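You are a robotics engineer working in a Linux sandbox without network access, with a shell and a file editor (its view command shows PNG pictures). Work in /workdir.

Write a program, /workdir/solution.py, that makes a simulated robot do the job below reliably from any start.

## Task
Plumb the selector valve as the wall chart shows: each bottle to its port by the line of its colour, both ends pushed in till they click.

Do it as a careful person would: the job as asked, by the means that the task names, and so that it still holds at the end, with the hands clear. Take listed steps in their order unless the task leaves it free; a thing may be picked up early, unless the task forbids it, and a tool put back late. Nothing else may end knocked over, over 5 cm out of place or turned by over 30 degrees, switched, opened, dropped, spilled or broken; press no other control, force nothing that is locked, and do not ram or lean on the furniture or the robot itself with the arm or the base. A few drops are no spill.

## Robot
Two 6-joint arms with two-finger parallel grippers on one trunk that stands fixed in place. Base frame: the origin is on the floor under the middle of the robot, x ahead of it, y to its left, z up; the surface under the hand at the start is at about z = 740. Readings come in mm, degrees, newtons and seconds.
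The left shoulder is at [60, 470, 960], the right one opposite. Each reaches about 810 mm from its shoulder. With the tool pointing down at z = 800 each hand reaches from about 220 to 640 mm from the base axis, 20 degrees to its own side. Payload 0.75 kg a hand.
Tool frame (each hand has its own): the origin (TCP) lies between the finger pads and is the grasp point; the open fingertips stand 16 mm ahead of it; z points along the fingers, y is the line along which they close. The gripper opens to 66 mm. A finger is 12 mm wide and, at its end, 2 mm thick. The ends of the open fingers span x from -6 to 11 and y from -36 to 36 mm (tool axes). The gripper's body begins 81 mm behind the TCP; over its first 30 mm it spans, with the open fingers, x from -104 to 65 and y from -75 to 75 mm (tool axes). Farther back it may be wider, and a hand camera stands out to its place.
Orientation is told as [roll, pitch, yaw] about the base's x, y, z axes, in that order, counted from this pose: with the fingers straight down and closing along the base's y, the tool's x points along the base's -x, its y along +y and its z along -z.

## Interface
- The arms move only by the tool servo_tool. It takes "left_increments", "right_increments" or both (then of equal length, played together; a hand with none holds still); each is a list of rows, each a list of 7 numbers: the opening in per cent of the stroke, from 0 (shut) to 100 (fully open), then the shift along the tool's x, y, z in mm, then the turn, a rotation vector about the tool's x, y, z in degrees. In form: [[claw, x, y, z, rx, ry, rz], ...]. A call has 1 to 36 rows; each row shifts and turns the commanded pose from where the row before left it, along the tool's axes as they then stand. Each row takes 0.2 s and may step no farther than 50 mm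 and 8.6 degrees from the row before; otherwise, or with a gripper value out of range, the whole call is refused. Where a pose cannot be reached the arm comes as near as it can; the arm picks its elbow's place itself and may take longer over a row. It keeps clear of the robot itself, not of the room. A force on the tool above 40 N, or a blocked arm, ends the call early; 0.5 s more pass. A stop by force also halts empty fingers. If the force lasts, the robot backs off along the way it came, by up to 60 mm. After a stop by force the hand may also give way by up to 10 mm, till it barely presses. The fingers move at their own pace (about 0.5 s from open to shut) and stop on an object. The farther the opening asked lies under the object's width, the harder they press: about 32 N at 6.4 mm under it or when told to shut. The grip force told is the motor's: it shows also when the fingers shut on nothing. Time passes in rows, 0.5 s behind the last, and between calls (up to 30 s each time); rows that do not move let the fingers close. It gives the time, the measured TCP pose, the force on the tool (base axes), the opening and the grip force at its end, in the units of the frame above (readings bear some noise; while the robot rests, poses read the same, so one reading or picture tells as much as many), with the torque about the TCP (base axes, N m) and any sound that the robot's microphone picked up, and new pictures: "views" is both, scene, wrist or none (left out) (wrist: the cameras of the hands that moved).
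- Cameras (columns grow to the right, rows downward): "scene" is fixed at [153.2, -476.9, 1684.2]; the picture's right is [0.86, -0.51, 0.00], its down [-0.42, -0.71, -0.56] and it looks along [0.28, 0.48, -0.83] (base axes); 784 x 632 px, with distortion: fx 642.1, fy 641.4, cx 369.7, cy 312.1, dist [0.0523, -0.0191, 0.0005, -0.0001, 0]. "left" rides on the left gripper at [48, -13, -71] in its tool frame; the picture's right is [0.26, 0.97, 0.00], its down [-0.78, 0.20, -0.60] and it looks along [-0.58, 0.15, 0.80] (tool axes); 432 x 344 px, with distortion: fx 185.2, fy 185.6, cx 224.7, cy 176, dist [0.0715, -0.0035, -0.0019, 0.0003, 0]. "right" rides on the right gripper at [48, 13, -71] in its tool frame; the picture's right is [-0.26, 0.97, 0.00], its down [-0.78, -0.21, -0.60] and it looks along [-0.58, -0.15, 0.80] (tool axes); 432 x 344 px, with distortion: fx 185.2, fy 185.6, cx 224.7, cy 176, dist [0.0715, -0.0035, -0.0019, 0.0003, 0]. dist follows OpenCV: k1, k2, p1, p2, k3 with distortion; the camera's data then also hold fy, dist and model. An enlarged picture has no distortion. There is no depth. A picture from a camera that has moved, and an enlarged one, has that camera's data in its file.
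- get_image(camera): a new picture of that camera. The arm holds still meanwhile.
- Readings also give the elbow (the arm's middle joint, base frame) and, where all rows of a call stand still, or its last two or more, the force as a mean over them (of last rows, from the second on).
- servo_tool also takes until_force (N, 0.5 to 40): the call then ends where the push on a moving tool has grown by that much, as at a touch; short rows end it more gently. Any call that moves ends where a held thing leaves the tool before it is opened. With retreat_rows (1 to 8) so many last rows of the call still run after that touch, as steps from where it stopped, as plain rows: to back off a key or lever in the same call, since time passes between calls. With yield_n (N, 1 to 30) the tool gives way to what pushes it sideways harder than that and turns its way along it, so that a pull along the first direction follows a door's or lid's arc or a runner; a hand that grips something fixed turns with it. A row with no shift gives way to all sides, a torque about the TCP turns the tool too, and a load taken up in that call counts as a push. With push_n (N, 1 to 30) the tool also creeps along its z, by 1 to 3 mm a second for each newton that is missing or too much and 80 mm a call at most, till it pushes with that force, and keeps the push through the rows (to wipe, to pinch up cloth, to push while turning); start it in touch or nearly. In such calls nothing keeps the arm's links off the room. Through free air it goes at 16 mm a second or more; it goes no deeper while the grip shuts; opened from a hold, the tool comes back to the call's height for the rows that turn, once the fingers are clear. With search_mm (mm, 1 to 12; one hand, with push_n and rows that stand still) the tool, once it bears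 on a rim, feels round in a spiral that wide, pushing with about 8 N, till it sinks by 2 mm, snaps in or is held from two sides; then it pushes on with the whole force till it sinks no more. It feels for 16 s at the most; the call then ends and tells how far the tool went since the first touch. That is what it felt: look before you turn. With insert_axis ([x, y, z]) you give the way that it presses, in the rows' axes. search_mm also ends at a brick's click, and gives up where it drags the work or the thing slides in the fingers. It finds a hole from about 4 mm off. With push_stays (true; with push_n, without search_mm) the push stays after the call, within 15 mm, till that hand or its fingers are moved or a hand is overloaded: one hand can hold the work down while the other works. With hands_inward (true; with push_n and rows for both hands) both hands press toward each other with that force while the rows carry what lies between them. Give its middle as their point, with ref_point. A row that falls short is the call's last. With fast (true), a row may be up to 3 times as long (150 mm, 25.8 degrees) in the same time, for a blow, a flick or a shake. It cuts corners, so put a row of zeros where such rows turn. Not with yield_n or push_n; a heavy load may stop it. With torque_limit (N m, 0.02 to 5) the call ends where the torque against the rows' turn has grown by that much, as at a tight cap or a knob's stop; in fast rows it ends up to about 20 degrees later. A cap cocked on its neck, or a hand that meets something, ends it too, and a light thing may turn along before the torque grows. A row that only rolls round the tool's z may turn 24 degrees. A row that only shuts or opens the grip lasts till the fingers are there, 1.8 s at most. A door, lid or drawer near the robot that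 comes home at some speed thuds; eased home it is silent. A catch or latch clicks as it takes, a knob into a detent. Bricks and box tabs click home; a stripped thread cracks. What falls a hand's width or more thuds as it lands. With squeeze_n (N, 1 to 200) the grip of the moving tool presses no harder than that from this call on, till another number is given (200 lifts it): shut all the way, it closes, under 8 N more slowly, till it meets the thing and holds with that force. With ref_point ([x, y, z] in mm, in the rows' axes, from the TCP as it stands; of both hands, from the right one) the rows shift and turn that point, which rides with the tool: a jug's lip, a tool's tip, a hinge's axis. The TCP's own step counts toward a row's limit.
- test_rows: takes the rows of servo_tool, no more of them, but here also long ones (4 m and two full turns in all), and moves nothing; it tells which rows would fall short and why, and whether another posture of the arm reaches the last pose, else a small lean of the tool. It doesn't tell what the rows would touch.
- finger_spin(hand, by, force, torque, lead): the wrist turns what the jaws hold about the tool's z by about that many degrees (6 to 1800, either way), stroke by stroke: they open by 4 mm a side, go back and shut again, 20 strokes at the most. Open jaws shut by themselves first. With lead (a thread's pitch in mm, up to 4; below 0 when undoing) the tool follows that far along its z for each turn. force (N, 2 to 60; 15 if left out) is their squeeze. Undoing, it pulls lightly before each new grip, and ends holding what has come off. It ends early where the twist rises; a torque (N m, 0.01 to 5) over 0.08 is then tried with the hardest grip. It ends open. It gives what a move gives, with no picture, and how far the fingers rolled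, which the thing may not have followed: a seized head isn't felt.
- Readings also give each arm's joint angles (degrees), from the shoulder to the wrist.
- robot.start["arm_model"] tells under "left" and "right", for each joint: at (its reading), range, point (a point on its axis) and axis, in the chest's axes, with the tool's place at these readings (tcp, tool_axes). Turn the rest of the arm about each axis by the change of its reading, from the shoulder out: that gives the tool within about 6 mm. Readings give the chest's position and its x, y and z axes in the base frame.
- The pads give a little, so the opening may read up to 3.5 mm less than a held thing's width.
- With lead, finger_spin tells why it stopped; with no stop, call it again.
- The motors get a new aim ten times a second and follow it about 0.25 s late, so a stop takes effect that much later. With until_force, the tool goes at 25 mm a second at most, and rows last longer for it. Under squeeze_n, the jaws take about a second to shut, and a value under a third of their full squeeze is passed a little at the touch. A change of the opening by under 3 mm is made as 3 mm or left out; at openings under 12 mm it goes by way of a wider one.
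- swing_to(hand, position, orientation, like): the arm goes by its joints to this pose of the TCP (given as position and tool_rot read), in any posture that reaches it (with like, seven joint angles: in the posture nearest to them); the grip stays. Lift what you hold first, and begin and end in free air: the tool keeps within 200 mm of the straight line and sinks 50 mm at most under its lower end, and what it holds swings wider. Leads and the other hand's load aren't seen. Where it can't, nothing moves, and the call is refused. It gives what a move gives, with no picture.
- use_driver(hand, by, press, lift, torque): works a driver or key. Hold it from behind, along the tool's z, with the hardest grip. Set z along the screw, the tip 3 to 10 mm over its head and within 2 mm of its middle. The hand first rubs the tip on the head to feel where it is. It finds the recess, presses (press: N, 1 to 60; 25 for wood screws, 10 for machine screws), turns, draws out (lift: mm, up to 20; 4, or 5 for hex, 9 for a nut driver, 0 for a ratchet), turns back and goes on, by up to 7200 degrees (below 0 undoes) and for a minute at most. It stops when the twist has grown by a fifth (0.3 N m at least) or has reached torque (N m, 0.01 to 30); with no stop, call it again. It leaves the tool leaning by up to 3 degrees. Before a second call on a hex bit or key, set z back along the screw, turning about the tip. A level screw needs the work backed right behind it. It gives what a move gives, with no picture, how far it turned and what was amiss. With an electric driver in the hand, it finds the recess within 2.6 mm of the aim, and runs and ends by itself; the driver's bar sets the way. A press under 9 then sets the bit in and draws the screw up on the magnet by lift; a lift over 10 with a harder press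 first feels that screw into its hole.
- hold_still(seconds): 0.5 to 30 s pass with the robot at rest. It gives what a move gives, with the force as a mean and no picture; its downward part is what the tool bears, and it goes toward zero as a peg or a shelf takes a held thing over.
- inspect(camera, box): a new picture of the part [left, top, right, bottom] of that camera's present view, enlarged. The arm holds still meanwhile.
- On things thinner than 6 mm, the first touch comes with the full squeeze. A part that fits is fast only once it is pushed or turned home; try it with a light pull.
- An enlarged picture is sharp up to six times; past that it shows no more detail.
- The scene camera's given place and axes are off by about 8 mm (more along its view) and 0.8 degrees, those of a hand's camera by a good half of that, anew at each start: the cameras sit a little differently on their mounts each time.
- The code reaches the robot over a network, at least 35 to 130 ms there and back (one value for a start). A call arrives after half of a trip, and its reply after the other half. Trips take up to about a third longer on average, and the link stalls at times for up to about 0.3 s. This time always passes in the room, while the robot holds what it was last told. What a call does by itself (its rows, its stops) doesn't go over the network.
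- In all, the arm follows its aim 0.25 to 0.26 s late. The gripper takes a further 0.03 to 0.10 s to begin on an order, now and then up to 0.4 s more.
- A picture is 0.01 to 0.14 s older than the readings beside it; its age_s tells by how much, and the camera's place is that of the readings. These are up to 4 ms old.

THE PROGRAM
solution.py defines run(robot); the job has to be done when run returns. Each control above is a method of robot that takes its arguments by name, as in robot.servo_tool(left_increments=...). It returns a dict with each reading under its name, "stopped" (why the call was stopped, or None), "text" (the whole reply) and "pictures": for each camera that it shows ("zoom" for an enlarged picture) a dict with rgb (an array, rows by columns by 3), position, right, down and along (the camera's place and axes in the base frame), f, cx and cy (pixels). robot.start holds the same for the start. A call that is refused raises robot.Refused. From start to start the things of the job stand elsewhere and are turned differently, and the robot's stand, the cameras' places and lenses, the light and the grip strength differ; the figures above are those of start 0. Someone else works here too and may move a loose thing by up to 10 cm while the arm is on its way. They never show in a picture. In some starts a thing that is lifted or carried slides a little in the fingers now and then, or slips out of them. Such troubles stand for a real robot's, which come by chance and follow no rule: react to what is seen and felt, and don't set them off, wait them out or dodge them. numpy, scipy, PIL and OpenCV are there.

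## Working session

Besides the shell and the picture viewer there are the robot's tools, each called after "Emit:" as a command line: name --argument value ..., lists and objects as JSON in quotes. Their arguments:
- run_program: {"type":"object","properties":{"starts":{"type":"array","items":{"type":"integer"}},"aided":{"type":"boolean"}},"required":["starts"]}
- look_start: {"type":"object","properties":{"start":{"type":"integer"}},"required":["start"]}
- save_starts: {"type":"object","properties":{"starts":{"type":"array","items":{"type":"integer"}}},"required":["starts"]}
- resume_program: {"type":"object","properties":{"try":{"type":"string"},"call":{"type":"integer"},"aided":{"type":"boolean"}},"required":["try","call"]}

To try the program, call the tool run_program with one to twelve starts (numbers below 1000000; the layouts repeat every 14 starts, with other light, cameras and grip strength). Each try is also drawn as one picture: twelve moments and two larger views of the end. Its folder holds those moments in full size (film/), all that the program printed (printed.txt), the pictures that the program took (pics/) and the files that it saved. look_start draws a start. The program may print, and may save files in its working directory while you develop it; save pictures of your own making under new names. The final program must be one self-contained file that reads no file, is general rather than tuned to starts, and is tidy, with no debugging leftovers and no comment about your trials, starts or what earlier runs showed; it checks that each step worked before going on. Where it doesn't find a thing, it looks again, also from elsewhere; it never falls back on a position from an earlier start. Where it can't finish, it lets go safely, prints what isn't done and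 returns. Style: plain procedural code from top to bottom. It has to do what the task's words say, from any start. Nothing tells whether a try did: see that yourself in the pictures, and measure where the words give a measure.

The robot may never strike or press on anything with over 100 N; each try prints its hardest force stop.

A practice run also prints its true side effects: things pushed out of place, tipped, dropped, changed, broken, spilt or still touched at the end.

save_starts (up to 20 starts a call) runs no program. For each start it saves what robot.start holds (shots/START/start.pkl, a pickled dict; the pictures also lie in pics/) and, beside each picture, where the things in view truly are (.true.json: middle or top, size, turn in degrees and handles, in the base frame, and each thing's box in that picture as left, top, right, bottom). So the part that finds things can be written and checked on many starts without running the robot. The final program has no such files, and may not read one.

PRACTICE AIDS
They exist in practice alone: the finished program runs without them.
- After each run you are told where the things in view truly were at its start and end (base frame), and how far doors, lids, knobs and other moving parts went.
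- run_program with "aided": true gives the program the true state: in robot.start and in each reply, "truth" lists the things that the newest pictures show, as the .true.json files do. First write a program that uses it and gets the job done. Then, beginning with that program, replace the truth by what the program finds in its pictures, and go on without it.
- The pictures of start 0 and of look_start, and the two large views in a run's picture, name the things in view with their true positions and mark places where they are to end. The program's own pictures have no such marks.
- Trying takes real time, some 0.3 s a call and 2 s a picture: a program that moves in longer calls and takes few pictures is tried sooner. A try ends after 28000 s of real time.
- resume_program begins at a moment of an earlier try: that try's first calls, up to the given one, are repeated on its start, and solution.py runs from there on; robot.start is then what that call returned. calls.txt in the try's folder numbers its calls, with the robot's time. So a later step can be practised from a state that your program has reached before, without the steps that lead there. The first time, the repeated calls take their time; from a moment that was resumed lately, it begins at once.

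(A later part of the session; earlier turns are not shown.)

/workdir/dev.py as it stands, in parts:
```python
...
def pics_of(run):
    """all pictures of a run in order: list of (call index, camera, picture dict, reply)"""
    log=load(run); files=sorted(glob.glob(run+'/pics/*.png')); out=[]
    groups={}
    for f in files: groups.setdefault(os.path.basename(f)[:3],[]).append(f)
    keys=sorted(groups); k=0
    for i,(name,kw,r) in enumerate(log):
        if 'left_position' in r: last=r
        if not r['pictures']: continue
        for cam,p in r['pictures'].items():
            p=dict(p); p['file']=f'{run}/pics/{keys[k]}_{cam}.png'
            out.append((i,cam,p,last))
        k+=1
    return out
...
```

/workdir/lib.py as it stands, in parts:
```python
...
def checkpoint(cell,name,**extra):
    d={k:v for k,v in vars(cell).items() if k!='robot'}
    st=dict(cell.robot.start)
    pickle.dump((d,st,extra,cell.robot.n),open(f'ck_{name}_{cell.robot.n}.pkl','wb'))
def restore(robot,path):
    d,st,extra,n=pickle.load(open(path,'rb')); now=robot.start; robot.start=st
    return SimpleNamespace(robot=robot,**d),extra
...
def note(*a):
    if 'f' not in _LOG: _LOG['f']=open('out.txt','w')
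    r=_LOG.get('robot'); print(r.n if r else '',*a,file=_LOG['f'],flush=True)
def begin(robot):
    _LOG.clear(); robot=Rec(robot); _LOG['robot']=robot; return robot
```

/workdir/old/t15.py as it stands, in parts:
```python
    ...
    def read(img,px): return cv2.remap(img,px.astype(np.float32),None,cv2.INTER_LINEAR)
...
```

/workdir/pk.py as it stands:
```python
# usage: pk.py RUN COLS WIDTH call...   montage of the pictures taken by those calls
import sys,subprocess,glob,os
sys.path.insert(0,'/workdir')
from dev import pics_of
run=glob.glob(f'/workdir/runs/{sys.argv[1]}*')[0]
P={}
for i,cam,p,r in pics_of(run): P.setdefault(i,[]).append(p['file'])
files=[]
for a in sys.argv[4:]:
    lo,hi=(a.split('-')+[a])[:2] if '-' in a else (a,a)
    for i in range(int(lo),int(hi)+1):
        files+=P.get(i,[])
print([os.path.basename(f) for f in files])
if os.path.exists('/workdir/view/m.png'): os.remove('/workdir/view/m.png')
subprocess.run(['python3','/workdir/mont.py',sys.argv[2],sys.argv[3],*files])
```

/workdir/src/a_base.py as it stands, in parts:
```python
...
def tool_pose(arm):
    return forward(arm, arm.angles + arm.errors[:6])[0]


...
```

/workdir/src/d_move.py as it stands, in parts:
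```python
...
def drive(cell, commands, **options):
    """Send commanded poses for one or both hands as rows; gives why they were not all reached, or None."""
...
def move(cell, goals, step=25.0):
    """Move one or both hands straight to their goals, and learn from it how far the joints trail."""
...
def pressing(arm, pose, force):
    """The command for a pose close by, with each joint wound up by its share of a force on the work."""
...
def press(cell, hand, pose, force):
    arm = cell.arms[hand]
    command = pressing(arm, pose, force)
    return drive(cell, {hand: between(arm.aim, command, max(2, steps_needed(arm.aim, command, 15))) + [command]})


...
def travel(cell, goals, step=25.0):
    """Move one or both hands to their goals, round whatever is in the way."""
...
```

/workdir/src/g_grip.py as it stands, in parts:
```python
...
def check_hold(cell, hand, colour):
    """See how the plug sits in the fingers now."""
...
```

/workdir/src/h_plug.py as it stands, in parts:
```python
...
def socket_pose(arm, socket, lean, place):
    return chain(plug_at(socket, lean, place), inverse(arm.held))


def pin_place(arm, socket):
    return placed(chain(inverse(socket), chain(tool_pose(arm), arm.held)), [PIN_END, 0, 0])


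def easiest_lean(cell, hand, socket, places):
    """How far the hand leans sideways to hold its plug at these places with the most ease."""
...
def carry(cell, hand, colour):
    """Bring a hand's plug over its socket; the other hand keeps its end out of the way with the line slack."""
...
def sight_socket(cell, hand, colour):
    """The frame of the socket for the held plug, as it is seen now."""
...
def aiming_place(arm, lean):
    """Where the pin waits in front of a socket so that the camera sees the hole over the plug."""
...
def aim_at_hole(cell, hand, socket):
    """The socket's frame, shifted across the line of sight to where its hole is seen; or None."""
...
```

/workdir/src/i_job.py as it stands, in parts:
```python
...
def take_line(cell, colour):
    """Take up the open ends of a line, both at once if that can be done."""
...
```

```bash
cd /workdir && nproc && cat > solution.py <<'E'
import sys; sys.path.insert(0,'/workdir')
import lib, traceback
def run(robot):
    try: lib.run(robot)
    except Exception:
        lib.note(traceback.format_exc()); raise
E
cp solution.py drv.py
cat > res.py <<'E'
# usage: res.py RUNPREFIX...   summary of runs
import sys,glob,re
for a in sys.argv[1:]:
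  for run in sorted(glob.glob(f'/workdir/runs/{a}*')):
    L=open(run+'/out.txt').read().splitlines()
    jabs=[l.split()[2] for l in L if ' jab ' in l]
    print('==',run.split('/')[-1],'jabs',' '.join(j[:-2] for j in jabs),'| parks',sum(' park ' in l for l in L),'| detours',sum(' detour' in l for l in L))
    for l in L:
        if re.search('TROUBLE|SHORT|MOVED|END|Error|hole \[\]|Traceback',l) or 'HEARD' in l and 'snap' not in l: print('   ',l[:230])
E
```

```text
2
```

Emit:
run_program --starts '[0,2,4,8]' --aided true

```text
start 0: the program ran to its end; ended at 2277 s after 1759 calls; force stops 0; side effects: none; picture: runs/028_start0/film.png
truly, at the start (base frame, mm): green line middle [237.0, 9.0, 743.0]; green connector middle [227.0, 250.0, 747.0], turned -2.0 degrees; red line middle [272.0, -30.0, 743.0]; red connector middle [261.0, 210.0, 747.0], turned -10.0 degrees; red connector middle [283.0, -271.0, 747.0], turned -3.0 degrees; purple line middle [327.0, -22.0, 743.0]; purple connector middle [325.0, 219.0, 747.0], turned -7.0 degrees; purple connector middle [328.0, -263.0, 747.0], turned -4.0 degrees; yellow line middle [358.0, -55.0, 743.0]; yellow connector middle [356.0, 186.0, 747.0], turned -7.0 degrees; yellow connector middle [359.0, -295.0, 747.0], turned -6.0 degrees; blue line middle [395.0, -23.0, 743.0]; blue connector middle [392.0, 218.0, 747.0], turned -5.0 degrees; blue connector middle [397.0, -263.0, 747.0], turned -6.0 degrees; bottle station middle [538.0, 138.0, 826.0], turned -62.0 degrees; selector valve middle [601.0, -161.0, 797.0], turned -83.0 degrees
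truly, at the end (base frame, mm): green line middle [420.0, -66.0, 760.0]; green connector middle [484.0, 107.0, 780.0], turned -59.0 degrees; green connector middle [543.0, -212.0, 780.0], turned -105.0 degrees; red line middle [395.0, 0.0, 759.0]; red connector middle [436.0, 194.0, 780.0], turned 68.0 degrees; red connector middle [532.0, -127.0, 780.0], turned -101.0 degrees; purple line middle [398.0, -56.0, 753.0]; purple connector middle [397.0, -17.0, 748.0], turned -122.0 degrees; purple connector middle [538.0, -170.0, 780.0], turned -117.0 degrees; yellow line middle [384.0, 2.0, 755.0]; yellow connector middle [460.0, 151.0, 780.0], turned 68.0 degrees; yellow connector middle [526.0, -84.0, 780.0], turned -173.0 degrees; blue line middle [433.0, -117.0, 754.0]; blue connector middle [508.0, 63.0, 779.0], turned -39.0 degrees; blue connector middle [549.0, -255.0, 780.0], turned -118.0 degrees; bottle station middle [541.0, 139.0, 826.0], turned -61.0 degrees
the left hand has no room at its socket
the purple plug does not click into the station
the purple plug does not click into the station
the left hand has lost hold of the purple plug
not seen home in the station: purple
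the purple plug does not click into the station
the purple plug does not click into the station
the left hand has no room at its socket
the purple plug does not click into the station
not seen home in the station: purple
the left hand has no room at its socket
the purple plug does not click into the station
the left hand finds no loose purple plug
the left hand finds no loose purple plug
the left hand has lost hold of the purple plug
the purple plug does not click into the station
not seen home in the station: purple
not done: purple at the station

start 2: the program ran to its end; ended at 690 s after 522 calls; force stops 0; side effects: none; picture: runs/028_start2/film.png
truly, at the start (base frame, mm): green line middle [216.0, 63.0, 743.0]; green connector middle [230.0, 304.0, 747.0], turned -8.0 degrees; green connector middle [202.0, -177.0, 747.0], turned -11.0 degrees; red line middle [276.0, 81.0, 743.0]; red connector middle [267.0, 322.0, 747.0], turned -10.0 degrees; red connector middle [285.0, -160.0, 747.0], turned -3.0 degrees; purple line middle [385.0, 40.0, 743.0]; purple connector middle [325.0, 260.0, 747.0], turned -15.0 degrees; purple connector middle [438.0, -186.0, 747.0], turned -12.0 degrees; yellow line middle [412.0, 102.0, 743.0]; yellow connector middle [364.0, 338.0, 747.0], turned 0.0 degrees; yellow connector middle [461.0, -133.0, 747.0], turned 5.0 degrees; blue line middle [382.0, 53.0, 744.0]; blue connector middle [437.0, 270.0, 747.0], turned -170.0 degrees; blue connector middle [345.0, -165.0, 747.0], turned -20.0 degrees; bottle station middle [588.0, 217.0, 826.0], turned -91.0 degrees
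truly, at the end (base frame, mm): green line middle [434.0, 52.0, 764.0]; green connector middle [524.0, 218.0, 780.0], turned -159.0 degrees; green connector middle [525.0, -115.0, 780.0], turned -145.0 degrees; red line middle [437.0, 145.0, 764.0]; red connector middle [526.0, 318.0, 780.0], turned 85.0 degrees; red connector middle [518.0, -30.0, 780.0], turned -83.0 degrees; purple line middle [404.0, 23.0, 756.0]; purple connector middle [522.0, 118.0, 780.0], turned -80.0 degrees; purple connector middle [521.0, -72.0, 780.0], turned -97.0 degrees; yellow line middle [429.0, 119.0, 757.0]; yellow connector middle [525.0, 268.0, 780.0], turned 84.0 degrees; yellow connector middle [514.0, 13.0, 780.0], turned -85.0 degrees; blue line middle [435.0, 13.0, 759.0]; blue connector middle [523.0, 168.0, 780.0], turned 31.0 degrees; blue connector middle [528.0, -158.0, 780.0], turned -136.0 degrees; bottle station middle [588.0, 217.0, 826.0], turned -91.0 degrees
a move ended early: stopped in row 3 (right hand): the held thing left the tool; the commanded pose is now the measured one
the right hand cannot reach [305. -10. 834.]
the right hand cannot reach [306.  -9. 814.]
all five lines are plugged in at both ends

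start 4: the program ran to its end; ended at 625 s after 472 calls; force stops 0; side effects: none; picture: runs/028_start4/film.png
truly, at the start (base frame, mm): green line middle [208.0, -24.0, 743.0]; green connector middle [195.0, 217.0, 747.0], turned -1.0 degrees; red line middle [266.0, -55.0, 743.0]; red connector middle [279.0, 186.0, 747.0], turned -12.0 degrees; red connector middle [252.0, -295.0, 747.0], turned -7.0 degrees; purple line middle [294.0, 11.0, 743.0]; purple connector middle [324.0, 250.0, 747.0], turned -15.0 degrees; purple connector middle [264.0, -228.0, 747.0], turned -10.0 degrees; yellow line middle [358.0, -20.0, 743.0]; yellow connector middle [362.0, 221.0, 747.0], turned -8.0 degrees; yellow connector middle [354.0, -261.0, 747.0], turned -7.0 degrees; blue line middle [439.0, -54.0, 743.0]; blue connector middle [460.0, 186.0, 747.0], turned -11.0 degrees; blue connector middle [418.0, -294.0, 747.0], turned -12.0 degrees; selector valve middle [551.0, -169.0, 797.0], turned -101.0 degrees; bottle station middle [580.0, 119.0, 826.0], turned -99.0 degrees
truly, at the end (base frame, mm): green line middle [406.0, -17.0, 764.0]; green connector middle [517.0, 129.0, 780.0], turned -106.0 degrees; green connector middle [480.0, -199.0, 780.0], turned -163.0 degrees; red line middle [427.0, 71.0, 766.0]; red connector middle [532.0, 228.0, 780.0], turned -92.0 degrees; red connector middle [497.0, -114.0, 780.0], turned 143.0 degrees; purple line middle [379.0, -40.0, 756.0]; purple connector middle [501.0, 31.0, 780.0], turned -95.0 degrees; purple connector middle [488.0, -157.0, 779.0], turned 172.0 degrees; yellow line middle [405.0, 71.0, 757.0]; yellow connector middle [524.0, 179.0, 780.0], turned -72.0 degrees;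 yellow connector middle [505.0, -72.0, 780.0], turned -110.0 degrees; blue line middle [395.0, -67.0, 757.0]; blue connector middle [508.0, 80.0, 780.0], turned -78.0 degrees; blue connector middle [471.0, -241.0, 780.0], turned -127.0 degrees; selector valve middle [551.0, -169.0, 797.0], turned -101.0 degrees
a move ended early: out of reach
a move ended early: out of reach
all five lines are plugged in at both ends

start 8: the program ran to its end; ended at 624 s after 484 calls; force stops 0; side effects: none; picture: runs/028_start8/film.png
truly, at the start (base frame, mm): green line middle [236.0, 55.0, 743.0]; green connector middle [233.0, 296.0, 747.0], turned -4.0 degrees; green connector middle [238.0, -186.0, 747.0], turned -8.0 degrees; red line middle [265.0, 126.0, 743.0]; red connector middle [256.0, 367.0, 747.0], turned -10.0 degrees; red connector middle [274.0, -115.0, 747.0], turned -3.0 degrees; purple line middle [311.0, 42.0, 743.0]; purple connector middle [318.0, 282.0, 747.0], turned -9.0 degrees; purple connector middle [305.0, -199.0, 747.0], turned -6.0 degrees; yellow line middle [362.0, 112.0, 743.0]; yellow connector middle [358.0, 353.0, 747.0], turned -6.0 degrees; yellow connector middle [365.0, -128.0, 747.0], turned -5.0 degrees; blue line middle [457.0, 139.0, 743.0]; blue connector middle [469.0, 380.0, 747.0], turned -9.0 degrees; blue connector middle [444.0, -101.0, 747.0], turned -10.0 degrees; selector valve middle [577.0, -76.0, 797.0], turned -86.0 degrees
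truly, at the end (base frame, mm): green line middle [443.0, 49.0, 766.0]; green connector middle [556.0, 212.0, 780.0], turned 31.0 degrees; green connector middle [515.0, -123.0, 781.0], turned -48.0 degrees; red line middle [442.0, 139.0, 764.0]; red connector middle [545.0, 311.0, 780.0], turned -126.0 degrees; red connector middle [510.0, -37.0, 780.0], turned -85.0 degrees; purple line middle [423.0, 27.0, 757.0]; purple connector middle [567.0, 112.0, 780.0], turned -83.0 degrees; purple connector middle [513.0, -80.0, 780.0], turned -33.0 degrees; yellow line middle [420.0, 141.0, 756.0]; yellow connector middle [551.0, 261.0, 780.0], turned 27.0 degrees; yellow connector middle [507.0, 6.0, 780.0], turned -87.0 degrees; blue line middle [446.0, 10.0, 757.0]; blue connector middle [561.0, 162.0, 780.0], turned 16.0 degrees; blue connector middle [518.0, -166.0, 780.0], turned -68.0 degrees; rotor plate middle [385.0, -515.0, 744.0], turned -90.0 degrees
all five lines are plugged in at both ends
```

```bash
cd /workdir && python3 res.py 028 | cut -c1-260; grep -n "purple insert left" runs/028_start0/out.txt | head -3; awk '/purple insert left/{c++} c==1||c==2' runs/028_start0/out.txt | cut -c1-200 | head -90
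```

```text
== 028_start0 jabs 9 12 16 9 12 16 9 9 12 9 9 12 16 9 12 16 9 12 16 9 9 12 16 9 12 16 9 12 9 9 9 9 12 16 9 12 16 9 12 16 9 12 16 9 12 16 9 12 16 | parks 13 | detours 1
    97    hole []
    320 TROUBLE plug_in the left hand has no room at its socket
    361    FACE MOVED [503.79 113.39 780.06]
    364    FACE MOVED [507.85 106.81 785.02]
    413    hole []
    463 TROUBLE plug_in the purple plug does not click into the station
    536    hole []
    586 TROUBLE plug_in the purple plug does not click into the station
    639 TROUBLE plug_in the left hand has lost hold of the purple plug
    903    hole []
    922    hole []
    952 TROUBLE plug_in the purple plug does not click into the station
    1002    hole []
    1009    hole []
    1028    hole []
    1058 TROUBLE plug_in the purple plug does not click into the station
    1115    hole []
    1162 TROUBLE plug_in the left hand has no room at its socket
    1287 TROUBLE plug_in the purple plug does not click into the station
    1376 TROUBLE plug_in the left hand has no room at its socket
    1483    hole []
    1494 TROUBLE plug_in the purple plug does not click into the station
    1529 TROUBLE pick_up the left hand finds no loose purple plug
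    1556 TROUBLE pick_up the left hand finds no loose purple plug
    1604 TROUBLE plug_in the left hand has lost hold of the purple plug
    1672    hole []
    1690    hole []
    1722 TROUBLE plug_in the purple plug does not click into the station
    1759 END ['purple at the station']
== 028_start2 jabs 9 9 9 9 12 9 9 9 9 9 9 12 | parks 2 | detours 0
    215    FACE MOVED [536.18 -68.32 795.17]
    406    SHORT stopped in row 3 (right hand): the held thing left the tool; the commanded pose is now the measured one
    406 TROUBLE pick_up a move ended early: stopped in row 3 (right hand): the held thing left the tool; the commanded pose is now the measured one
    437 TROUBLE pick_up the right hand cannot reach [305. -10. 834.]
    438 TROUBLE let_go the right hand cannot reach [306.  -9. 814.]
    522 END []
== 028_start4 jabs 9 9 9 9 9 9 9 9 9 9 | parks 1 | detours 0
    341    SHORT left hand out of reach, approached as far as the arm can: row 7 (row 7: the arm would meet the robot's body; short by 15.0 mm and 4.0 degrees)
    341 TROUBLE pick_up a move ended early: out of reach
    382    SHORT left hand out of reach, approached as far as the arm can: row 7 (row 7: the arm would meet the robot's body; short by 13.0 mm and 4.0 degrees)
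    382 TROUBLE pick_up a move ended early: out of reach
    472 END []
== 028_start8 jabs 9 9 9 9 9 9 9 9 9 9 | parks 2 | detours 0
    484 END []
157:256 purple insert left
243:388 purple insert left
316:510 purple insert left
256 purple insert left
256    lean -10.0 22
257    lean -10.0 22
258    face left [(6, array([-0.63, -0.26,  0.49]), 0.3), (6, array([-0.61, -0.23,  0.52]), 0.4)]
259    held left [ 0.47  0.07 12.63] [  -2.36 -150.98    0.34] 1.56 12.2
259    lean -35.0 17
262    held left [ 0.23  0.94 12.57] [  -2.61 -150.72   -0.54] 1.52 12.2
263    hole [(0.88, array([ 1.38, -3.29]))]
266    push 0.0 [ 0.49 -0.54  3.1 ] [ 1.58 -1.6   2.77]
267    push 2.0 [ 0.47 -0.78  3.2 ] [ 5.   -1.6   3.58]
268    push 3.5 [-0.26  0.27  1.66] [10.64 -3.6   3.64]
269    push 5.0 [0.03 0.76 0.72] [-9.5   3.9   8.87]
270    push 6.5 [0.23 0.65 0.59] [-9.59  4.6  10.52]
271    push 8.0 [-0.01  0.78 -0.91] [-4.84  4.4  12.04]
272    push 9.0 [ 0.15  0.82 -1.39] [-7.96  4.7  14.68]
273    jab 9.0 [ 0.4   0.13 -2.06] [-16.18   7.6    7.79]
274    jab 12.0 [ 0.84 -0.41 -2.15] [-12.96   8.2    7.7 ]
275    jab 16.0 [ 1.09 -1.03 -2.23] [-7.43  6.3   6.91]
277    lean -10.0 22
279    face left [(6, array([-0.9 , -0.28,  0.18]), 0.3), (6, array([-0.87, -0.31,  0.16]), 0.4)]
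280    held left [ 0.17  0.55 11.83] [  -2.07 -156.15    1.29] 1.61 12.2
280    lean -20.0 11
283    held left [ 0.39  0.27 11.48] [  -1.92 -155.65    0.08] 1.63 12.2
284    hole [(0.87, array([ 0.35, -2.53]))]
287    push 0.0 [0.2  0.16 2.1 ] [ 8.66 -0.4   0.55]
288    push 2.0 [0.38 0.35 1.96] [-2.99  0.7   4.75]
289    push 3.5 [0.39 0.72 0.36] [-2.    2.7   4.37]
290    push 5.0 [ 0.71  0.84 -0.56] [-13.82   3.6    9.74]
291    push 6.5 [ 0.47  0.38 -1.07] [ 2.73 -6.9   6.56]
292    push 8.0 [ 0.5   0.18 -1.61] [12.55 -3.2   7.27]
293    jab 9.0 [ 0.23  0.73 -2.72] [-2.37  3.6   3.38]
294    jab 12.0 [ 0.25  0.62 -3.05] [-4.77  5.1   4.48]
295    jab 16.0 [ 0.56  0.77 -3.47] [-13.8    4.1    5.67]
297    lean -10.0 22
299    face left [(6, array([-1.69, -0.99,  0.06]), 0.4), (6, array([-1.68, -1.06,  0.01]), 0.4)]
300    held left [ 0.17  0.29 11.43] [  -2.25 -156.87    0.71] 1.61 12.2
300    lean -20.0 9
303    held left [ 0.48  0.62 11.82] [  -2.18 -156.76    0.74] 1.63 12.2
304    hole [(0.96, array([ 1.53, -2.19]))]
307    push 0.0 [-0.08 -0.42  2.28] [-1.88 -3.7   1.6 ]
308    push 2.0 [-0.46 -0.14  1.55] [ 4.69 -4.4   1.83]
309    push 3.5 [-0.18 -0.02  0.53] [-8.36  1.1   4.61]
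310    push 5.0 [-0.14 -0.05 -0.42] [-1.67  0.5   7.16]
311    push 6.5 [ 0.06 -0.27 -0.6 ] [-1.62  2.6  10.25]
312    push 8.0 [ 0.23  0.07 -2.25] [-10.32   1.4   12.52]
313    jab 9.0 [-0.01 -0.18 -3.16] [-16.17   5.6    7.35]
314    jab 12.0 [ 0.67 -0.87 -3.24] [-11.17  -4.7    4.57]
315    jab 16.0 [ 0.71 -1.15 -4.46] [ 8.81 -1.5   0.28]
317    lean -10.0 23
319    face left [(5, array([-0.91, -1.  , -0.49]), 0.6), (6, array([-0.88, -1.11, -0.57]), 0.7)]
320    held left [ 0.34  0.3  10.6 ] [  -3.2  -160.93    0.4 ] 1.62 12.2
320    lean -15.0 -1
320 TROUBLE plug_in the left hand has no room at its socket
320    park [443.49  19.78 757.16] -31 24
330 purple insert right
330    lean 0.0 48
331    lean 0.0 48
332    face right [(7, array([ 0.67, -0.81, -0.7 ]), 0.1), (7, array([ 0.68, -0.81, -0.69]), 0.2)]
333    held right [ 2.17  0.44 11.34] [   0.38 -149.76   -0.51] 1.75 12.2
333    lean 0.0 22
336    held right [ 2.08  0.07 11.57] [   0.58 -150.03   -1.01] 1.71 12.2
337    hole [(0.95, array([-0.2 , -0.66]))]
340    push 0.0 [-0.9   0.69  2.93] [2.43 0.1  4.62]
341    push 2.0 [-0.05  0.69  0.29] [2.86 2.2  9.04]
342    push 3.5 [ 0.42  0.8  -1.32] [0.32 2.   9.15]
343    push 5.0 [ 0.06  0.97 -2.4 ] [ 3.93  2.8  13.96]
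344    HEARD snap
344    jab 9.0 [ 0.05  0.68 -7.7 ] [-0.93  8.6   6.74]
350    face right [(7, array([ 0.65, -0.78, -0.66]), 0.3), (7, array([ 0.66, -0.78, -0.65]), 0.3)]
351    standing right purple [-0.02  1.12 -1.87] 1.66
353 purple pick left
355    face left [(8, array([-0.37, -0.3 , -2.14]), 0.6), (8, array([-0.36, -0.34, -2.17]), 0.7)]
358    face left [(7, array([-0.34, -0.94, -2.45]), 0.5), (7, array([-0.35, -0.89, -2.4 ]), 0.6)]
361    face left [(7, array([-7.11, -4.68, -1.64]), 1.0), (7, array([-7.07, -4.6 , -1.57]), 1.0)]
361    FACE MOVED [503.79 113.39 780.06]
364    face left [(4, array([ 7.74,  5.15, -0.11]), -0.0), (4, array([ 7.73,  4.96, -0.34]), 0.0)]
364    FACE MOVED [507.85 106.81 785.02]
376    seen left purple [449.08  30.03 753.31] -15 1.65 749.5
376    style (30, 0, 0) 22.5
378    plug 12 [443.91  23.3  751.16] [-6.98  0.3   0.02] 1.68
382    plug 0 [442.8   22.16 749.74] [-7.23 -0.04 -0.  ] 1.52
384    plug 0 [442.28  22.39 750.35] [-5.72 -0.34 -0.02] 1.43
384    miss [0.88 0.31 1.1 ]
385    gap 12.2 [ 0.15 -0.25 12.64]
387    held left [-0.2   0.47 12.5 ] [  -1.73 -150.07   -1.73] 1.5 12.2
388    held left [-0.27  0.45 12.71] [  -2.47 -149.95   -5.12] 1.52 12.2
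388 purple insert left
388    lean -15.0 21
389    lean -15.0 21
390    face left [(6, array([-0.88, -0.63,  1.8 ]), -0.3), (6, array([-0.91, -0.59,  1.85]), -0.4)]/workdir/res.py:9: SyntaxWarning: invalid escape sequence '\['
  if re.search('TROUBLE|SHORT|MOVED|END|Error|hole \[\]|Traceback',l) or 'HEARD' in l and 'snap' not in l: print('   ',l[:230])
```

```bash
cd /workdir && sed -i "s/re.search('TROUBLE/re.search(r'TROUBLE/" res.py && awk '$1>=385 && $1<=480' runs/028_start2/out.txt | grep -v "push\|lean" | cut -c1-170; echo; awk '$1>=333 && $1<=425' runs/028_start4/out.txt | cut -c1-170; grep -h standing runs/028_start[248]/out.txt | awk '{print $3,$4,$5,$6,$7,$8,$9,$10}' | tr -d '[]' | awk '{printf "%s/%s/%s(%s) ", $3,$4,$5,$6} END{print ""}'
```

```text
385    seen left green [303.72 320.39 756.72] 82 1.71 755.9
385    style (30, 0, 0) 23.7
387    plug 12 [303.46 318.06 753.98] [ 0.01  0.41 -0.  ] 1.7
389    plug 0 [304.01 316.58 753.44] [-0.31  0.68  0.  ] 1.73
391    plug 0 [304.32 317.79 752.9 ] [-0.96 -0.17 -0.  ] 1.59
391    miss [ 0.95 -0.75 -0.8 ]
392    gap 12.2 [ 0.05  0.72 14.54]
392 green pick right
395    seen right green [ 206.06 -147.99  752.64] -98 1.7 759.7
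395    style (30, -10, -10) -4.8
395    style (5, -32, 0) 16.0
397    plug 12 [ 205.34 -145.41  752.98] [ 0.56  2.21 -0.01] 1.53
399    plug 0 [ 205.85 -144.46  754.16] [ 0.66  1.01 -0.01] 1.57
404    plug 0 [ 205.64 -144.61  753.82] [ 0.76  1.08 -0.01] 1.61
404    miss [-0.32 -0.57 -0.35]
405    gap 11.6 [ 3.41  0.53 16.19]
406    SHORT stopped in row 3 (right hand): the held thing left the tool; the commanded pose is now the measured one
406 TROUBLE pick_up a move ended early: stopped in row 3 (right hand): the held thing left the tool; the commanded pose is now the measured one
413 green pick right
424    seen right green [239.93 -31.76 754.62] -111 1.84 759.7
424    style (30, -10, 0) 2.0
424    style (5, -24, 0) 17.0
426    plug 12 [237.35 -29.9  755.31] [ 0.67  2.44 -0.01] 1.52
428    plug 0 [237.7  -29.6  755.96] [ 0.35  1.31 -0.  ] 1.66
431    plug 0 [237.83 -29.15 755.86] [ 1.11  1.59 -0.02] 1.69
431    miss [-0.57  0.18  0.33]
432    gap 12.8 [ 3.51 -0.75 14.38]
433    park [291.3  -24.42 767.67] -52 3
437 TROUBLE pick_up the right hand cannot reach [305. -10. 834.]
438 TROUBLE let_go the right hand cannot reach [306.  -9. 814.]
440 green pick right
445    seen right green [285.64 -37.51 756.6 ] -80 1.67 759.7
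445    style (30, 0, 0) 6.1
447    plug 12 [283.52 -33.48 757.91] [ 1.19  0.73 -0.01] 1.77
449    plug 0 [283.17 -32.64 757.52] [ 1.45  0.43 -0.01] 1.73
451    plug 0 [283.27 -32.8  756.95] [ 1.09  0.18 -0.  ] 1.51
451    miss [ 0.61  0.62 -0.01]
452    gap 12.2 [ 0.34 -0.62 13.75]
454    held left [-0.79  0.61 14.6 ] [  -0.64 -151.81    1.13] 1.64 12.0
455    held right [-1.1  -0.63 14.42] [   0.25 -150.99    1.26] 1.36 12.2
456    held right [-0.88 -0.69 13.97] [   0.36 -151.2     0.9 ] 1.37 12.2
456 green insert left
458    face left [(3, array([ 0.07, -0.19, -0.27]), 0.1), None]
459    held left [-1.29 -0.32 14.48] [  -1.05 -151.92    0.31] 1.57 12.0
462    held left [-0.71  0.52 14.8 ] [  -1.08 -151.79    0.58] 1.62 12.0
463    hole [(0.96, array([ 0.18, -0.94]))]
470    HEARD snap
470    jab 9.0 [-0.19  0.17 -8.99] [-1.22  6.7   8.13]
476    face left [(3, array([-0.  , -0.51, -0.3 ]), -0.0), None]
477    standing left green [-0.3   0.84 -1.99] 1.67
479 green insert right

334    face right [(6, array([ 0.73, -0.75, -1.33]), 0.1), (6, array([ 0.74, -0.76, -1.36]), 0.1)]
335    standing right red [ 0.35  1.64 -1.08] 1.75
337 green pick left
340    seen left green [205.08 218.88 752.59] 93 1.62 753.0
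340    style (30, 10, 10) -8.1
340    style (5, 32, 0) 17.0
341    SHORT left hand out of reach, approached as far as the arm can: row 7 (row 7: the arm would meet the robot's body; short by 15.0 mm and 4.0 degrees)
341 TROUBLE pick_up a move ended early: out of reach
346 green pick right
349    seen right green [ 227.25 -259.89  749.53] -86 0.98 749.9
352    seen right green [ 229.47 -257.27  751.17] -86 1.78 749.9
352    style (30, -10, -10) -6.2
352    style (5, -24, 0) 25.1
354    plug 12 [ 225.64 -257.74  748.33] [ 0.58  0.79 -0.  ] 1.64
356    plug 0 [ 224.86 -257.37  748.23] [ 0.11  1.31 -0.  ] 1.69
358    plug 0 [ 225.27 -256.8   748.29] [ 0.4   1.38 -0.  ] 1.71
358    miss [-0.73 -0.8   0.87]
359    gap 13.0 [ 3.66  0.25 13.84]
360    park [ 301.27 -250.09  757.94] -85 25
368    seen right green [ 303.66 -254.19  749.89] -81 1.75 749.9
368    style (30, 0, 0) 26.9
370    plug 12 [ 301.68 -250.69  749.77] [ 0.03  1.23 -0.  ] 1.77
372    plug 0 [ 301.48 -250.08  749.35] [ 0.01  1.2  -0.  ] 1.72
377    plug 0 [ 301.37 -249.98  748.74] [ 0.06  0.63 -0.  ] 1.72
377    miss [-0.11 -0.63  0.47]
378    gap 12.2 [ 1.17  0.68 13.26]
378 green pick left
381    seen left green [205.4  210.13 752.43] 99 1.62 753.0
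381    style (30, 10, 10) -5.0
381    style (5, 32, 0) 15.0
382    SHORT left hand out of reach, approached as far as the arm can: row 7 (row 7: the arm would meet the robot's body; short by 13.0 mm and 4.0 degrees)
382 TROUBLE pick_up a move ended early: out of reach
389 green pick left
394    seen left green [241.13  93.58 753.7 ] 114 1.82 753.0
394    style (38, 10, -10) 8.1
396    plug 12 [241.01  90.08 755.23] [-0.3   0.81  0.  ] 1.74
398    plug 0 [241.32  89.64 754.17] [ 0.65  0.69 -0.  ] 1.7
403    plug 0 [241.28  89.08 753.88] [ 0.38  0.48 -0.  ] 1.65
403    miss [-0.31  0.53  0.77]
404    gap 12.2 [ 2.31  0.08 15.51]
406    held left [ 1.61 -0.02 14.55] [  -0.43 -141.25    0.33] 1.61 12.2
407    held right [ 1.18 -0.23 12.38] [   1.28 -150.06   -0.22] 1.76 12.2
407 green insert left
407    lean -0.0 49
408    lean -0.0 49
409    face left [(5, array([-0.11, -0.2 , -0.48]), -0.2), (5, array([-0.15, -0.22, -0.53]), -0.3)]
410    held left [ 1.22  0.38 15.56] [  -1.8  -141.39   -0.12] 1.42 12.2
411    held left [ 0.6   0.59 16.61] [  -1.91 -141.56   -0.31] 1.42 12.2
411    lean -0.0 30
414    held left [ 1.47  0.21 15.55] [  -1.46 -141.15   -0.99] 1.42 12.2
415    held left [ 1.29  0.33 15.67] [  -1.65 -140.93   -0.13] 1.41 12.2
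416    hole [(0.99, array([0.26, 0.28]))]
419    push 0.0 [ 0.2  -0.99  1.17] [-2.36  2.    3.88]
420    push 2.0 [-0.59 -0.01 -0.66] [ 0.26 -3.7   3.8 ]
421    push 3.5 [-0.55 -0.1  -2.11] [-3.12  3.5  11.07]
422    HEARD snap
422    jab 9.0 [-0.64 -0.15 -8.84] [0.21 2.8  4.21]
-0.06/1.17/-2.1(1.69) 0.47/1.42/-1.94(1.77) 0.19/1.02/-1.91(1.72) -1.12/1.66/-1.53(1.72) -0.44/0.86/-1.75(1.64) -0.07/1.63/-1.46(1.71) 0.31/1.36/-1.84(1.68) 0.21/1.4/-1.52(1.75) -0.3/0.84/-1.99(1.67) -0.81/2./-1.02(1.69) 0.02/1.24/-1.34(1.7) -0.33/0.88/-1.85(1.66) -0.57/1.13/-1.48(1.64) 0.03/1.34/-1.73(1.68) -0.05/1.33/-1.62(1.71) -0.98/1.52/-1.37(1.71) -0.79/1.99/-1.07(1.68) -0.13/1.65/-1.13(1.7) 0.21/1.34/-1.34(1.75) 0.35/1.5/-1.29(1.77) -0.03/0.98/-0.92(1.7) -1.02/1.38/-1.81(1.72) 0.08/0.84/-1.85(1.66) 0.47/1.43/-1.32(1.74) -0.3/0.82/-1.8(1.61) 0.06/1.71/-0.8(1.7) 0.45/0.51/-1.93(1.69) 0.35/1.64/-1.08(1.75) -0.49/0.53/-1.77(1.64) -0.68/1.77/-0.74(1.71) 0.01/1.2/-0.19(1.7) -0.39/0.49/-1.69(1.66) -0.39/0.85/-1.22(1.62) 0.29/0.48/-1.83(1.67) 0.08/0.95/-1.14(1.67) -0.94/1.44/-1.04(1.73) -0.51/1.89/-0.71(1.71) 0.09/1.66/-0.17(1.7) 0.19/1.56/-0.79(1.76) 0.56/1.42/-1.09(1.73) 0./1.2/-1.34(1.71) -0.77/1.29/-2.04(1.73) -0.03/1.05/-2.01(1.72) 0.43/1.27/-1.62(1.76) -0.48/0.89/-2.04(1.62) -0.1/1.02/-1.99(1.66) 0.07/1.02/-0.96(1.71) -0.05/1.3/-1.82(1.73) -0.26/1.33/-0.88(1.68) -0.59/1.14/-1.86(1.65) 0.18/1.29/-0.76(1.69) 0.01/1.52/-0.71(1.68) -0.32/1.17/-0.97(1.62) 0.17/1./-0.77(1.7) 0.13/1.03/-1.18(1.71) -1./1.31/-1.06(1.73) -0.54/1.05/-1.75(1.65) -0./1.1/-1.57(1.67) -0.08/1.42/-1.32(1.73) 0.61/1.35/-0.9(1.76) 
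```

```bash
cd /workdir && ls runs/028_start0/*.pkl && cat > exp.py <<'E'
import lib
from lib import *
def setup(robot,path):
    robot=begin(robot); cell,ex=restore(robot,path); return cell,ex
def box_truth(cell,hand,colour):
    r=cell.robot.get_image(camera=hand)
    return [(t['name'][:5],t['centre'],t['yaw']) for t in r['truth'] if ('valve' if hand=='right' else 'station') in t['name'] or colour+' conn' in t['name']]
def pull_out(cell,hand,socket,lean):
    arm=cell.arms[hand]
    move(cell,{hand:socket_pose(arm,socket,lean,(*pin_place(arm,socket)[:2],22))},6)
def approach(cell,hand,colour):
    arm=cell.arms[hand]
    socket=sight_socket(cell,hand,colour); check_hold(cell,hand,colour)
    lean=easiest_lean(cell,hand,socket,[(0,0,HOME),(0,30,24)])
    travel(cell,{hand:socket_pose(arm,socket,lean,(0,30,24))},15)
    move(cell,{hand:socket_pose(arm,socket,lean,aiming_place(arm,lean))},8)
    check_hold(cell,hand,colour); socket=aim_at_hole(cell,hand,socket) or socket
    for out in (8,3): move(cell,{hand:socket_pose(arm,socket,lean,(0,0,out))},4)
    return socket,lean
def enter(cell,hand,socket,lean):
    arm=cell.arms[hand]; pin=pin_place(arm,socket)
    for force in (0.0,2.0,3.5,5.0,6.5,8.0,9.0):
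        press(cell,hand,socket_pose(arm,socket,lean,(0,0,pin[2]-1.5)),-force*socket[1][:,2]); pin=pin_place(arm,socket)
        if pin[2]<-1.5: break
    note('  entered',force,pin,arm.force@socket[1]); return force
def pulse(cell,hand,socket,lean,force,base,stroke=5,rows=1):
    arm=cell.arms[hand]; p=pin_place(arm,socket); n=-socket[1][:,2]
    go=pressing(arm,socket_pose(arm,socket,lean,p-[0,0,stroke]),force*n); rest=pressing(arm,socket_pose(arm,socket,lean,p-[0,0,1.5]),base*n)
    d=np.linalg.norm(go[0]-tool_pose(arm)[0])
    r=drive(cell,{hand:[go]*rows+[rest,rest]},fast=True)
    note('  PULSE',force,base,round(d),p,'->',pin_place(arm,socket),'F',arm.force@socket[1],r)
E
cat > solution.py <<'E'
import sys; sys.path.insert(0,'/workdir')
from exp import *
import traceback
def run(robot):
    cell,ex=setup(robot,glob.glob('/workdir/runs/028_start0/ck_yellow_2*.pkl')[0])
    try:
        hand,colour='left','purple'; arm=cell.arms[hand]
        take_line(cell,colour); carry(cell,hand,colour); checkpoint(cell,'pre')
        for cycle in range(2):
            socket,lean=approach(cell,hand,colour)
            note(box_truth(cell,hand,colour))
            base=enter(cell,hand,socket,lean); cell.heard=''
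            for force in (18,22,26,30,35,40) if cycle==0 else (26,32,38):
                pulse(cell,hand,socket,lean,force,base); note(box_truth(cell,hand,colour))
                if 'snap' in cell.heard or pin_place(arm,socket)[2]<-14: break
            pull_out(cell,hand,socket,lean)
    except Exception:
        note(traceback.format_exc())
E
```

```text
runs/028_start0/ck_blue_1324.pkl
runs/028_start0/ck_blue_157.pkl
runs/028_start0/ck_blue_851.pkl
runs/028_start0/ck_green_1297.pkl
runs/028_start0/ck_green_1732.pkl
runs/028_start0/ck_green_824.pkl
runs/028_start0/ck_purple_1297.pkl
runs/028_start0/ck_purple_1732.pkl
runs/028_start0/ck_purple_649.pkl
runs/028_start0/ck_ready_44.pkl
runs/028_start0/ck_red_1297.pkl
runs/028_start0/ck_red_1732.pkl
runs/028_start0/ck_red_723.pkl
runs/028_start0/ck_yellow_1324.pkl
runs/028_start0/ck_yellow_233.pkl
runs/028_start0/ck_yellow_851.pkl
runs/028_start0/log.pkl
```

Emit:
resume_program --try "028_start0" --call 233 --aided true

```text
start 0: the program ran to its end; ended at 378 s after 72 calls; force stops 0; side effects: ln purple line a is still touched; ln purple line b is still touched; picture: runs/029_start0/film.png
truly, at the start (base frame, mm): green line middle [237.0, 9.0, 743.0]; green connector middle [227.0, 250.0, 747.0], turned -2.0 degrees; red line middle [272.0, -30.0, 743.0]; red connector middle [261.0, 210.0, 747.0], turned -10.0 degrees; red connector middle [283.0, -271.0, 747.0], turned -3.0 degrees; purple line middle [327.0, -22.0, 743.0]; purple connector middle [325.0, 219.0, 747.0], turned -7.0 degrees; purple connector middle [328.0, -263.0, 747.0], turned -4.0 degrees; yellow line middle [358.0, -55.0, 743.0]; yellow connector middle [356.0, 186.0, 747.0], turned -7.0 degrees;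 yellow connector middle [359.0, -295.0, 747.0], turned -6.0 degrees; blue line middle [395.0, -23.0, 743.0]; blue connector middle [392.0, 218.0, 747.0], turned -5.0 degrees; blue connector middle [397.0, -263.0, 747.0], turned -6.0 degrees; bottle station middle [538.0, 138.0, 826.0], turned -62.0 degrees; selector valve middle [601.0, -161.0, 797.0], turned -83.0 degrees
truly, at the end (base frame, mm): green line middle [237.0, 9.0, 743.0]; green connector middle [227.0, 250.0, 747.0], turned -2.0 degrees; green connector middle [247.0, -232.0, 747.0], turned -6.0 degrees; red line middle [272.0, -30.0, 743.0]; red connector middle [261.0, 210.0, 747.0], turned -10.0 degrees; red connector middle [283.0, -271.0, 747.0], turned -3.0 degrees; purple line middle [413.0, -183.0, 789.0]; purple connector middle [506.0, 9.0, 777.0], turned -67.0 degrees; purple connector middle [476.0, -339.0, 854.0], turned -30.0 degrees; yellow line middle [384.0, -3.0, 758.0]; yellow connector middle [457.0, 152.0, 780.0], turned 72.0 degrees; yellow connector middle [526.0, -84.0, 780.0], turned -110.0 degrees; blue line middle [430.0, -118.0, 757.0]; blue connector middle [504.0, 63.0, 779.0], turned -44.0 degrees; blue connector middle [549.0, -255.0, 780.0], turned -88.0 degrees; bottle station middle [538.0, 138.0, 826.0], turned -62.0 degrees
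```

```bash
cd /workdir; awk '$1>=24' runs/029_start0/out.txt | cut -c1-220; grep -n "hole \[\]" runs/028_start0/out.txt | head -3; python3 pk.py 028_start0 4 330 97 413 536 903 922 1002 263 284
```

```text
24    gap 12.2 [ 1.81  0.81 13.03]
26    held left [ 0.54 -0.   13.42] [  -1.78 -150.06   -0.34] 1.62 12.2
27    held right [ 1.24  0.71 12.36] [   1.17 -150.63   -1.69] 1.68 12.2
27    lean -10.0 22
28    lean -10.0 22
29    face left [(6, array([-0.67, -0.23,  0.37]), 0.3), (6, array([-0.64, -0.25,  0.37]), 0.4)]
30    held left [ 0.67  0.36 13.37] [  -1.53 -150.04   -0.26] 1.54 12.2
30    lean -35.0 17
33    held left [ 1.41  0.8  12.08] [  -1.9  -149.15   -0.22] 1.51 12.2
34    hole []
37 [('purpl', [521.0, 15.0, 780.0], -62.0), ('purpl', [475.0, -339.0, 855.0], -30.0), ('bottl', [539.0, 138.0, 826.0], -62.0)]
44   entered 9.0 [ 0.31 -0.78  2.26] [11.56 -8.1   9.13]
45   PULSE 18 9.0 75 [ 0.31 -0.78  2.26] -> [ 0.43 -0.39  0.22] F [-3.63  1.3  13.37] None
46 [('purpl', [526.0, 18.0, 780.0], -63.0), ('purpl', [475.0, -340.0, 855.0], -32.0), ('bottl', [539.0, 138.0, 826.0], -62.0)]
47    HEARD snap
47   PULSE 22 9.0 88 [ 0.43 -0.39  0.22] -> [ 0.21 -0.09 -4.47] F [-11.43   2.5   12.49] None
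48 [('purpl', [530.0, 20.0, 781.0], -65.0), ('purpl', [475.0, -340.0, 855.0], -32.0), ('bottl', [539.0, 138.0, 826.0], -61.0)]
49    HEARD pop
49    lean -10.0 21
51    face left [(6, array([-1.46, -0.21,  1.22]), 0.0), (6, array([-1.47, -0.22,  1.21]), -0.0)]
52    held left [ 1.8   0.39 12.85] [  -1.08 -145.07   -0.65] 1.52 12.2
52    lean -35.0 15
55    held left [ 1.68  0.9  12.67] [  -1.67 -144.89   -1.84] 1.39 12.2
56    held left [ 1.47  0.82 13.04] [  -1.59 -145.01   -0.89] 1.37 12.2
57    hole [(0.86, array([ 1.81, -3.06]))]
60 [('purpl', [521.0, 14.0, 778.0], -61.0), ('purpl', [476.0, -339.0, 855.0], -31.0), ('bottl', [538.0, 138.0, 826.0], -62.0)]
67   entered 9.0 [0.73 0.76 1.15] [-6.62  1.6  11.54]
68   PULSE 26 9.0 100 [0.73 0.76 1.15] -> [ 0.58  0.57 -0.1 ] F [-7.41  3.4  14.29] None
69 [('purpl', [525.0, 17.0, 779.0], -56.0), ('purpl', [476.0, -339.0, 854.0], -31.0), ('bottl', [538.0, 138.0, 826.0], -62.0)]
70    HEARD snap
70   PULSE 32 9.0 119 [ 0.58  0.57 -0.1 ] -> [ 0.32  0.96 -4.31] F [-2.95  0.6  11.46] None
71 [('purpl', [528.0, 19.0, 779.0], -56.0), ('purpl', [476.0, -339.0, 854.0], -31.0), ('bottl', [538.0, 138.0, 826.0], -62.0)]
72    HEARD pop
46:97    hole []
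263:413    hole []
337:536    hole []Traceback (most recent call last):
  File "/workdir/pk.py", line 7, in <module>
    for i,cam,p,r in pics_of(run): P.setdefault(i,[]).append(p['file'])
                     ~~~~~~~^^^^^
  File "/workdir/dev.py", line 46, in pics_of
    p=dict(p); p['file']=f'{run}/pics/{keys[k]}_{cam}.png'
                                       ~~~~^^^
IndexError: list index out of range
```

View /workdir/view/m.png

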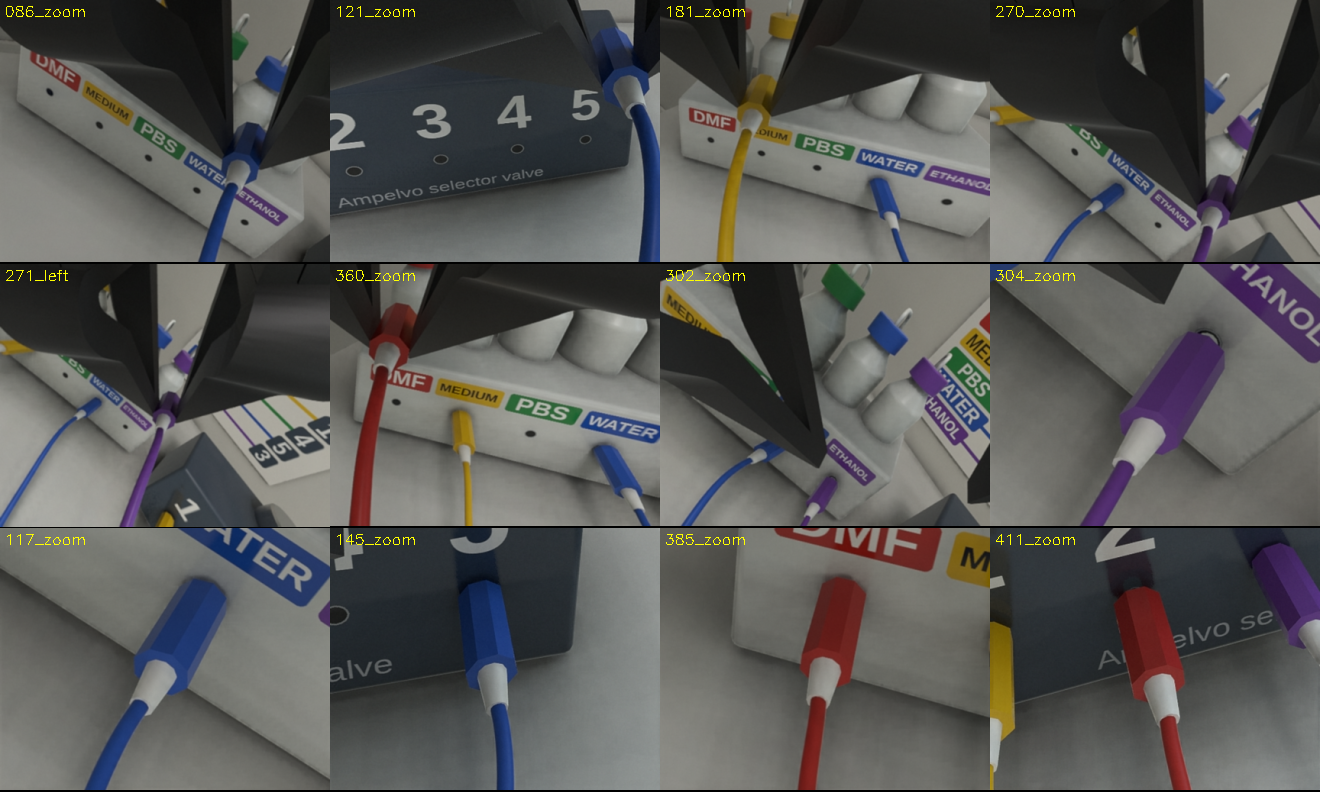

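```bash
cd /workdir && ls runs/028_start0/pics | wc -l && python3 - <<'E'
s=open('dev.py').read()
s=s.replace("        if not r['pictures']: continue\n","        if not r['pictures']: continue\n        if k>=len(keys): break\n")
s=s.replace("groups.setdefault(os.path.basename(f)[:3],[])","groups.setdefault(os.path.basename(f).split('_')[0],[])").replace("keys=sorted(groups)","keys=sorted(groups,key=int)")
open('dev.py','w').write(s)
E
python3 pk.py 028_start0 4 330 97 413 536 263 284 337 && cp view/m.png view/a.png && python3 pk.py 028_start4 4 330 410 414 416 407 && python3 -c "
import cv2,numpy as np
cv2.imwrite('view/m.png',np.vstack([cv2.imread('view/a.png'),cv2.imread('view/m.png')]))"
```

```text
1220
['117_zoom.png', '459_zoom.png', '587_zoom.png', '300_zoom.png', '323_zoom.png', '379_zoom.png']
['457_zoom.png', '461_zoom.png', '463_zoom.png', '453_zoom.png']
```

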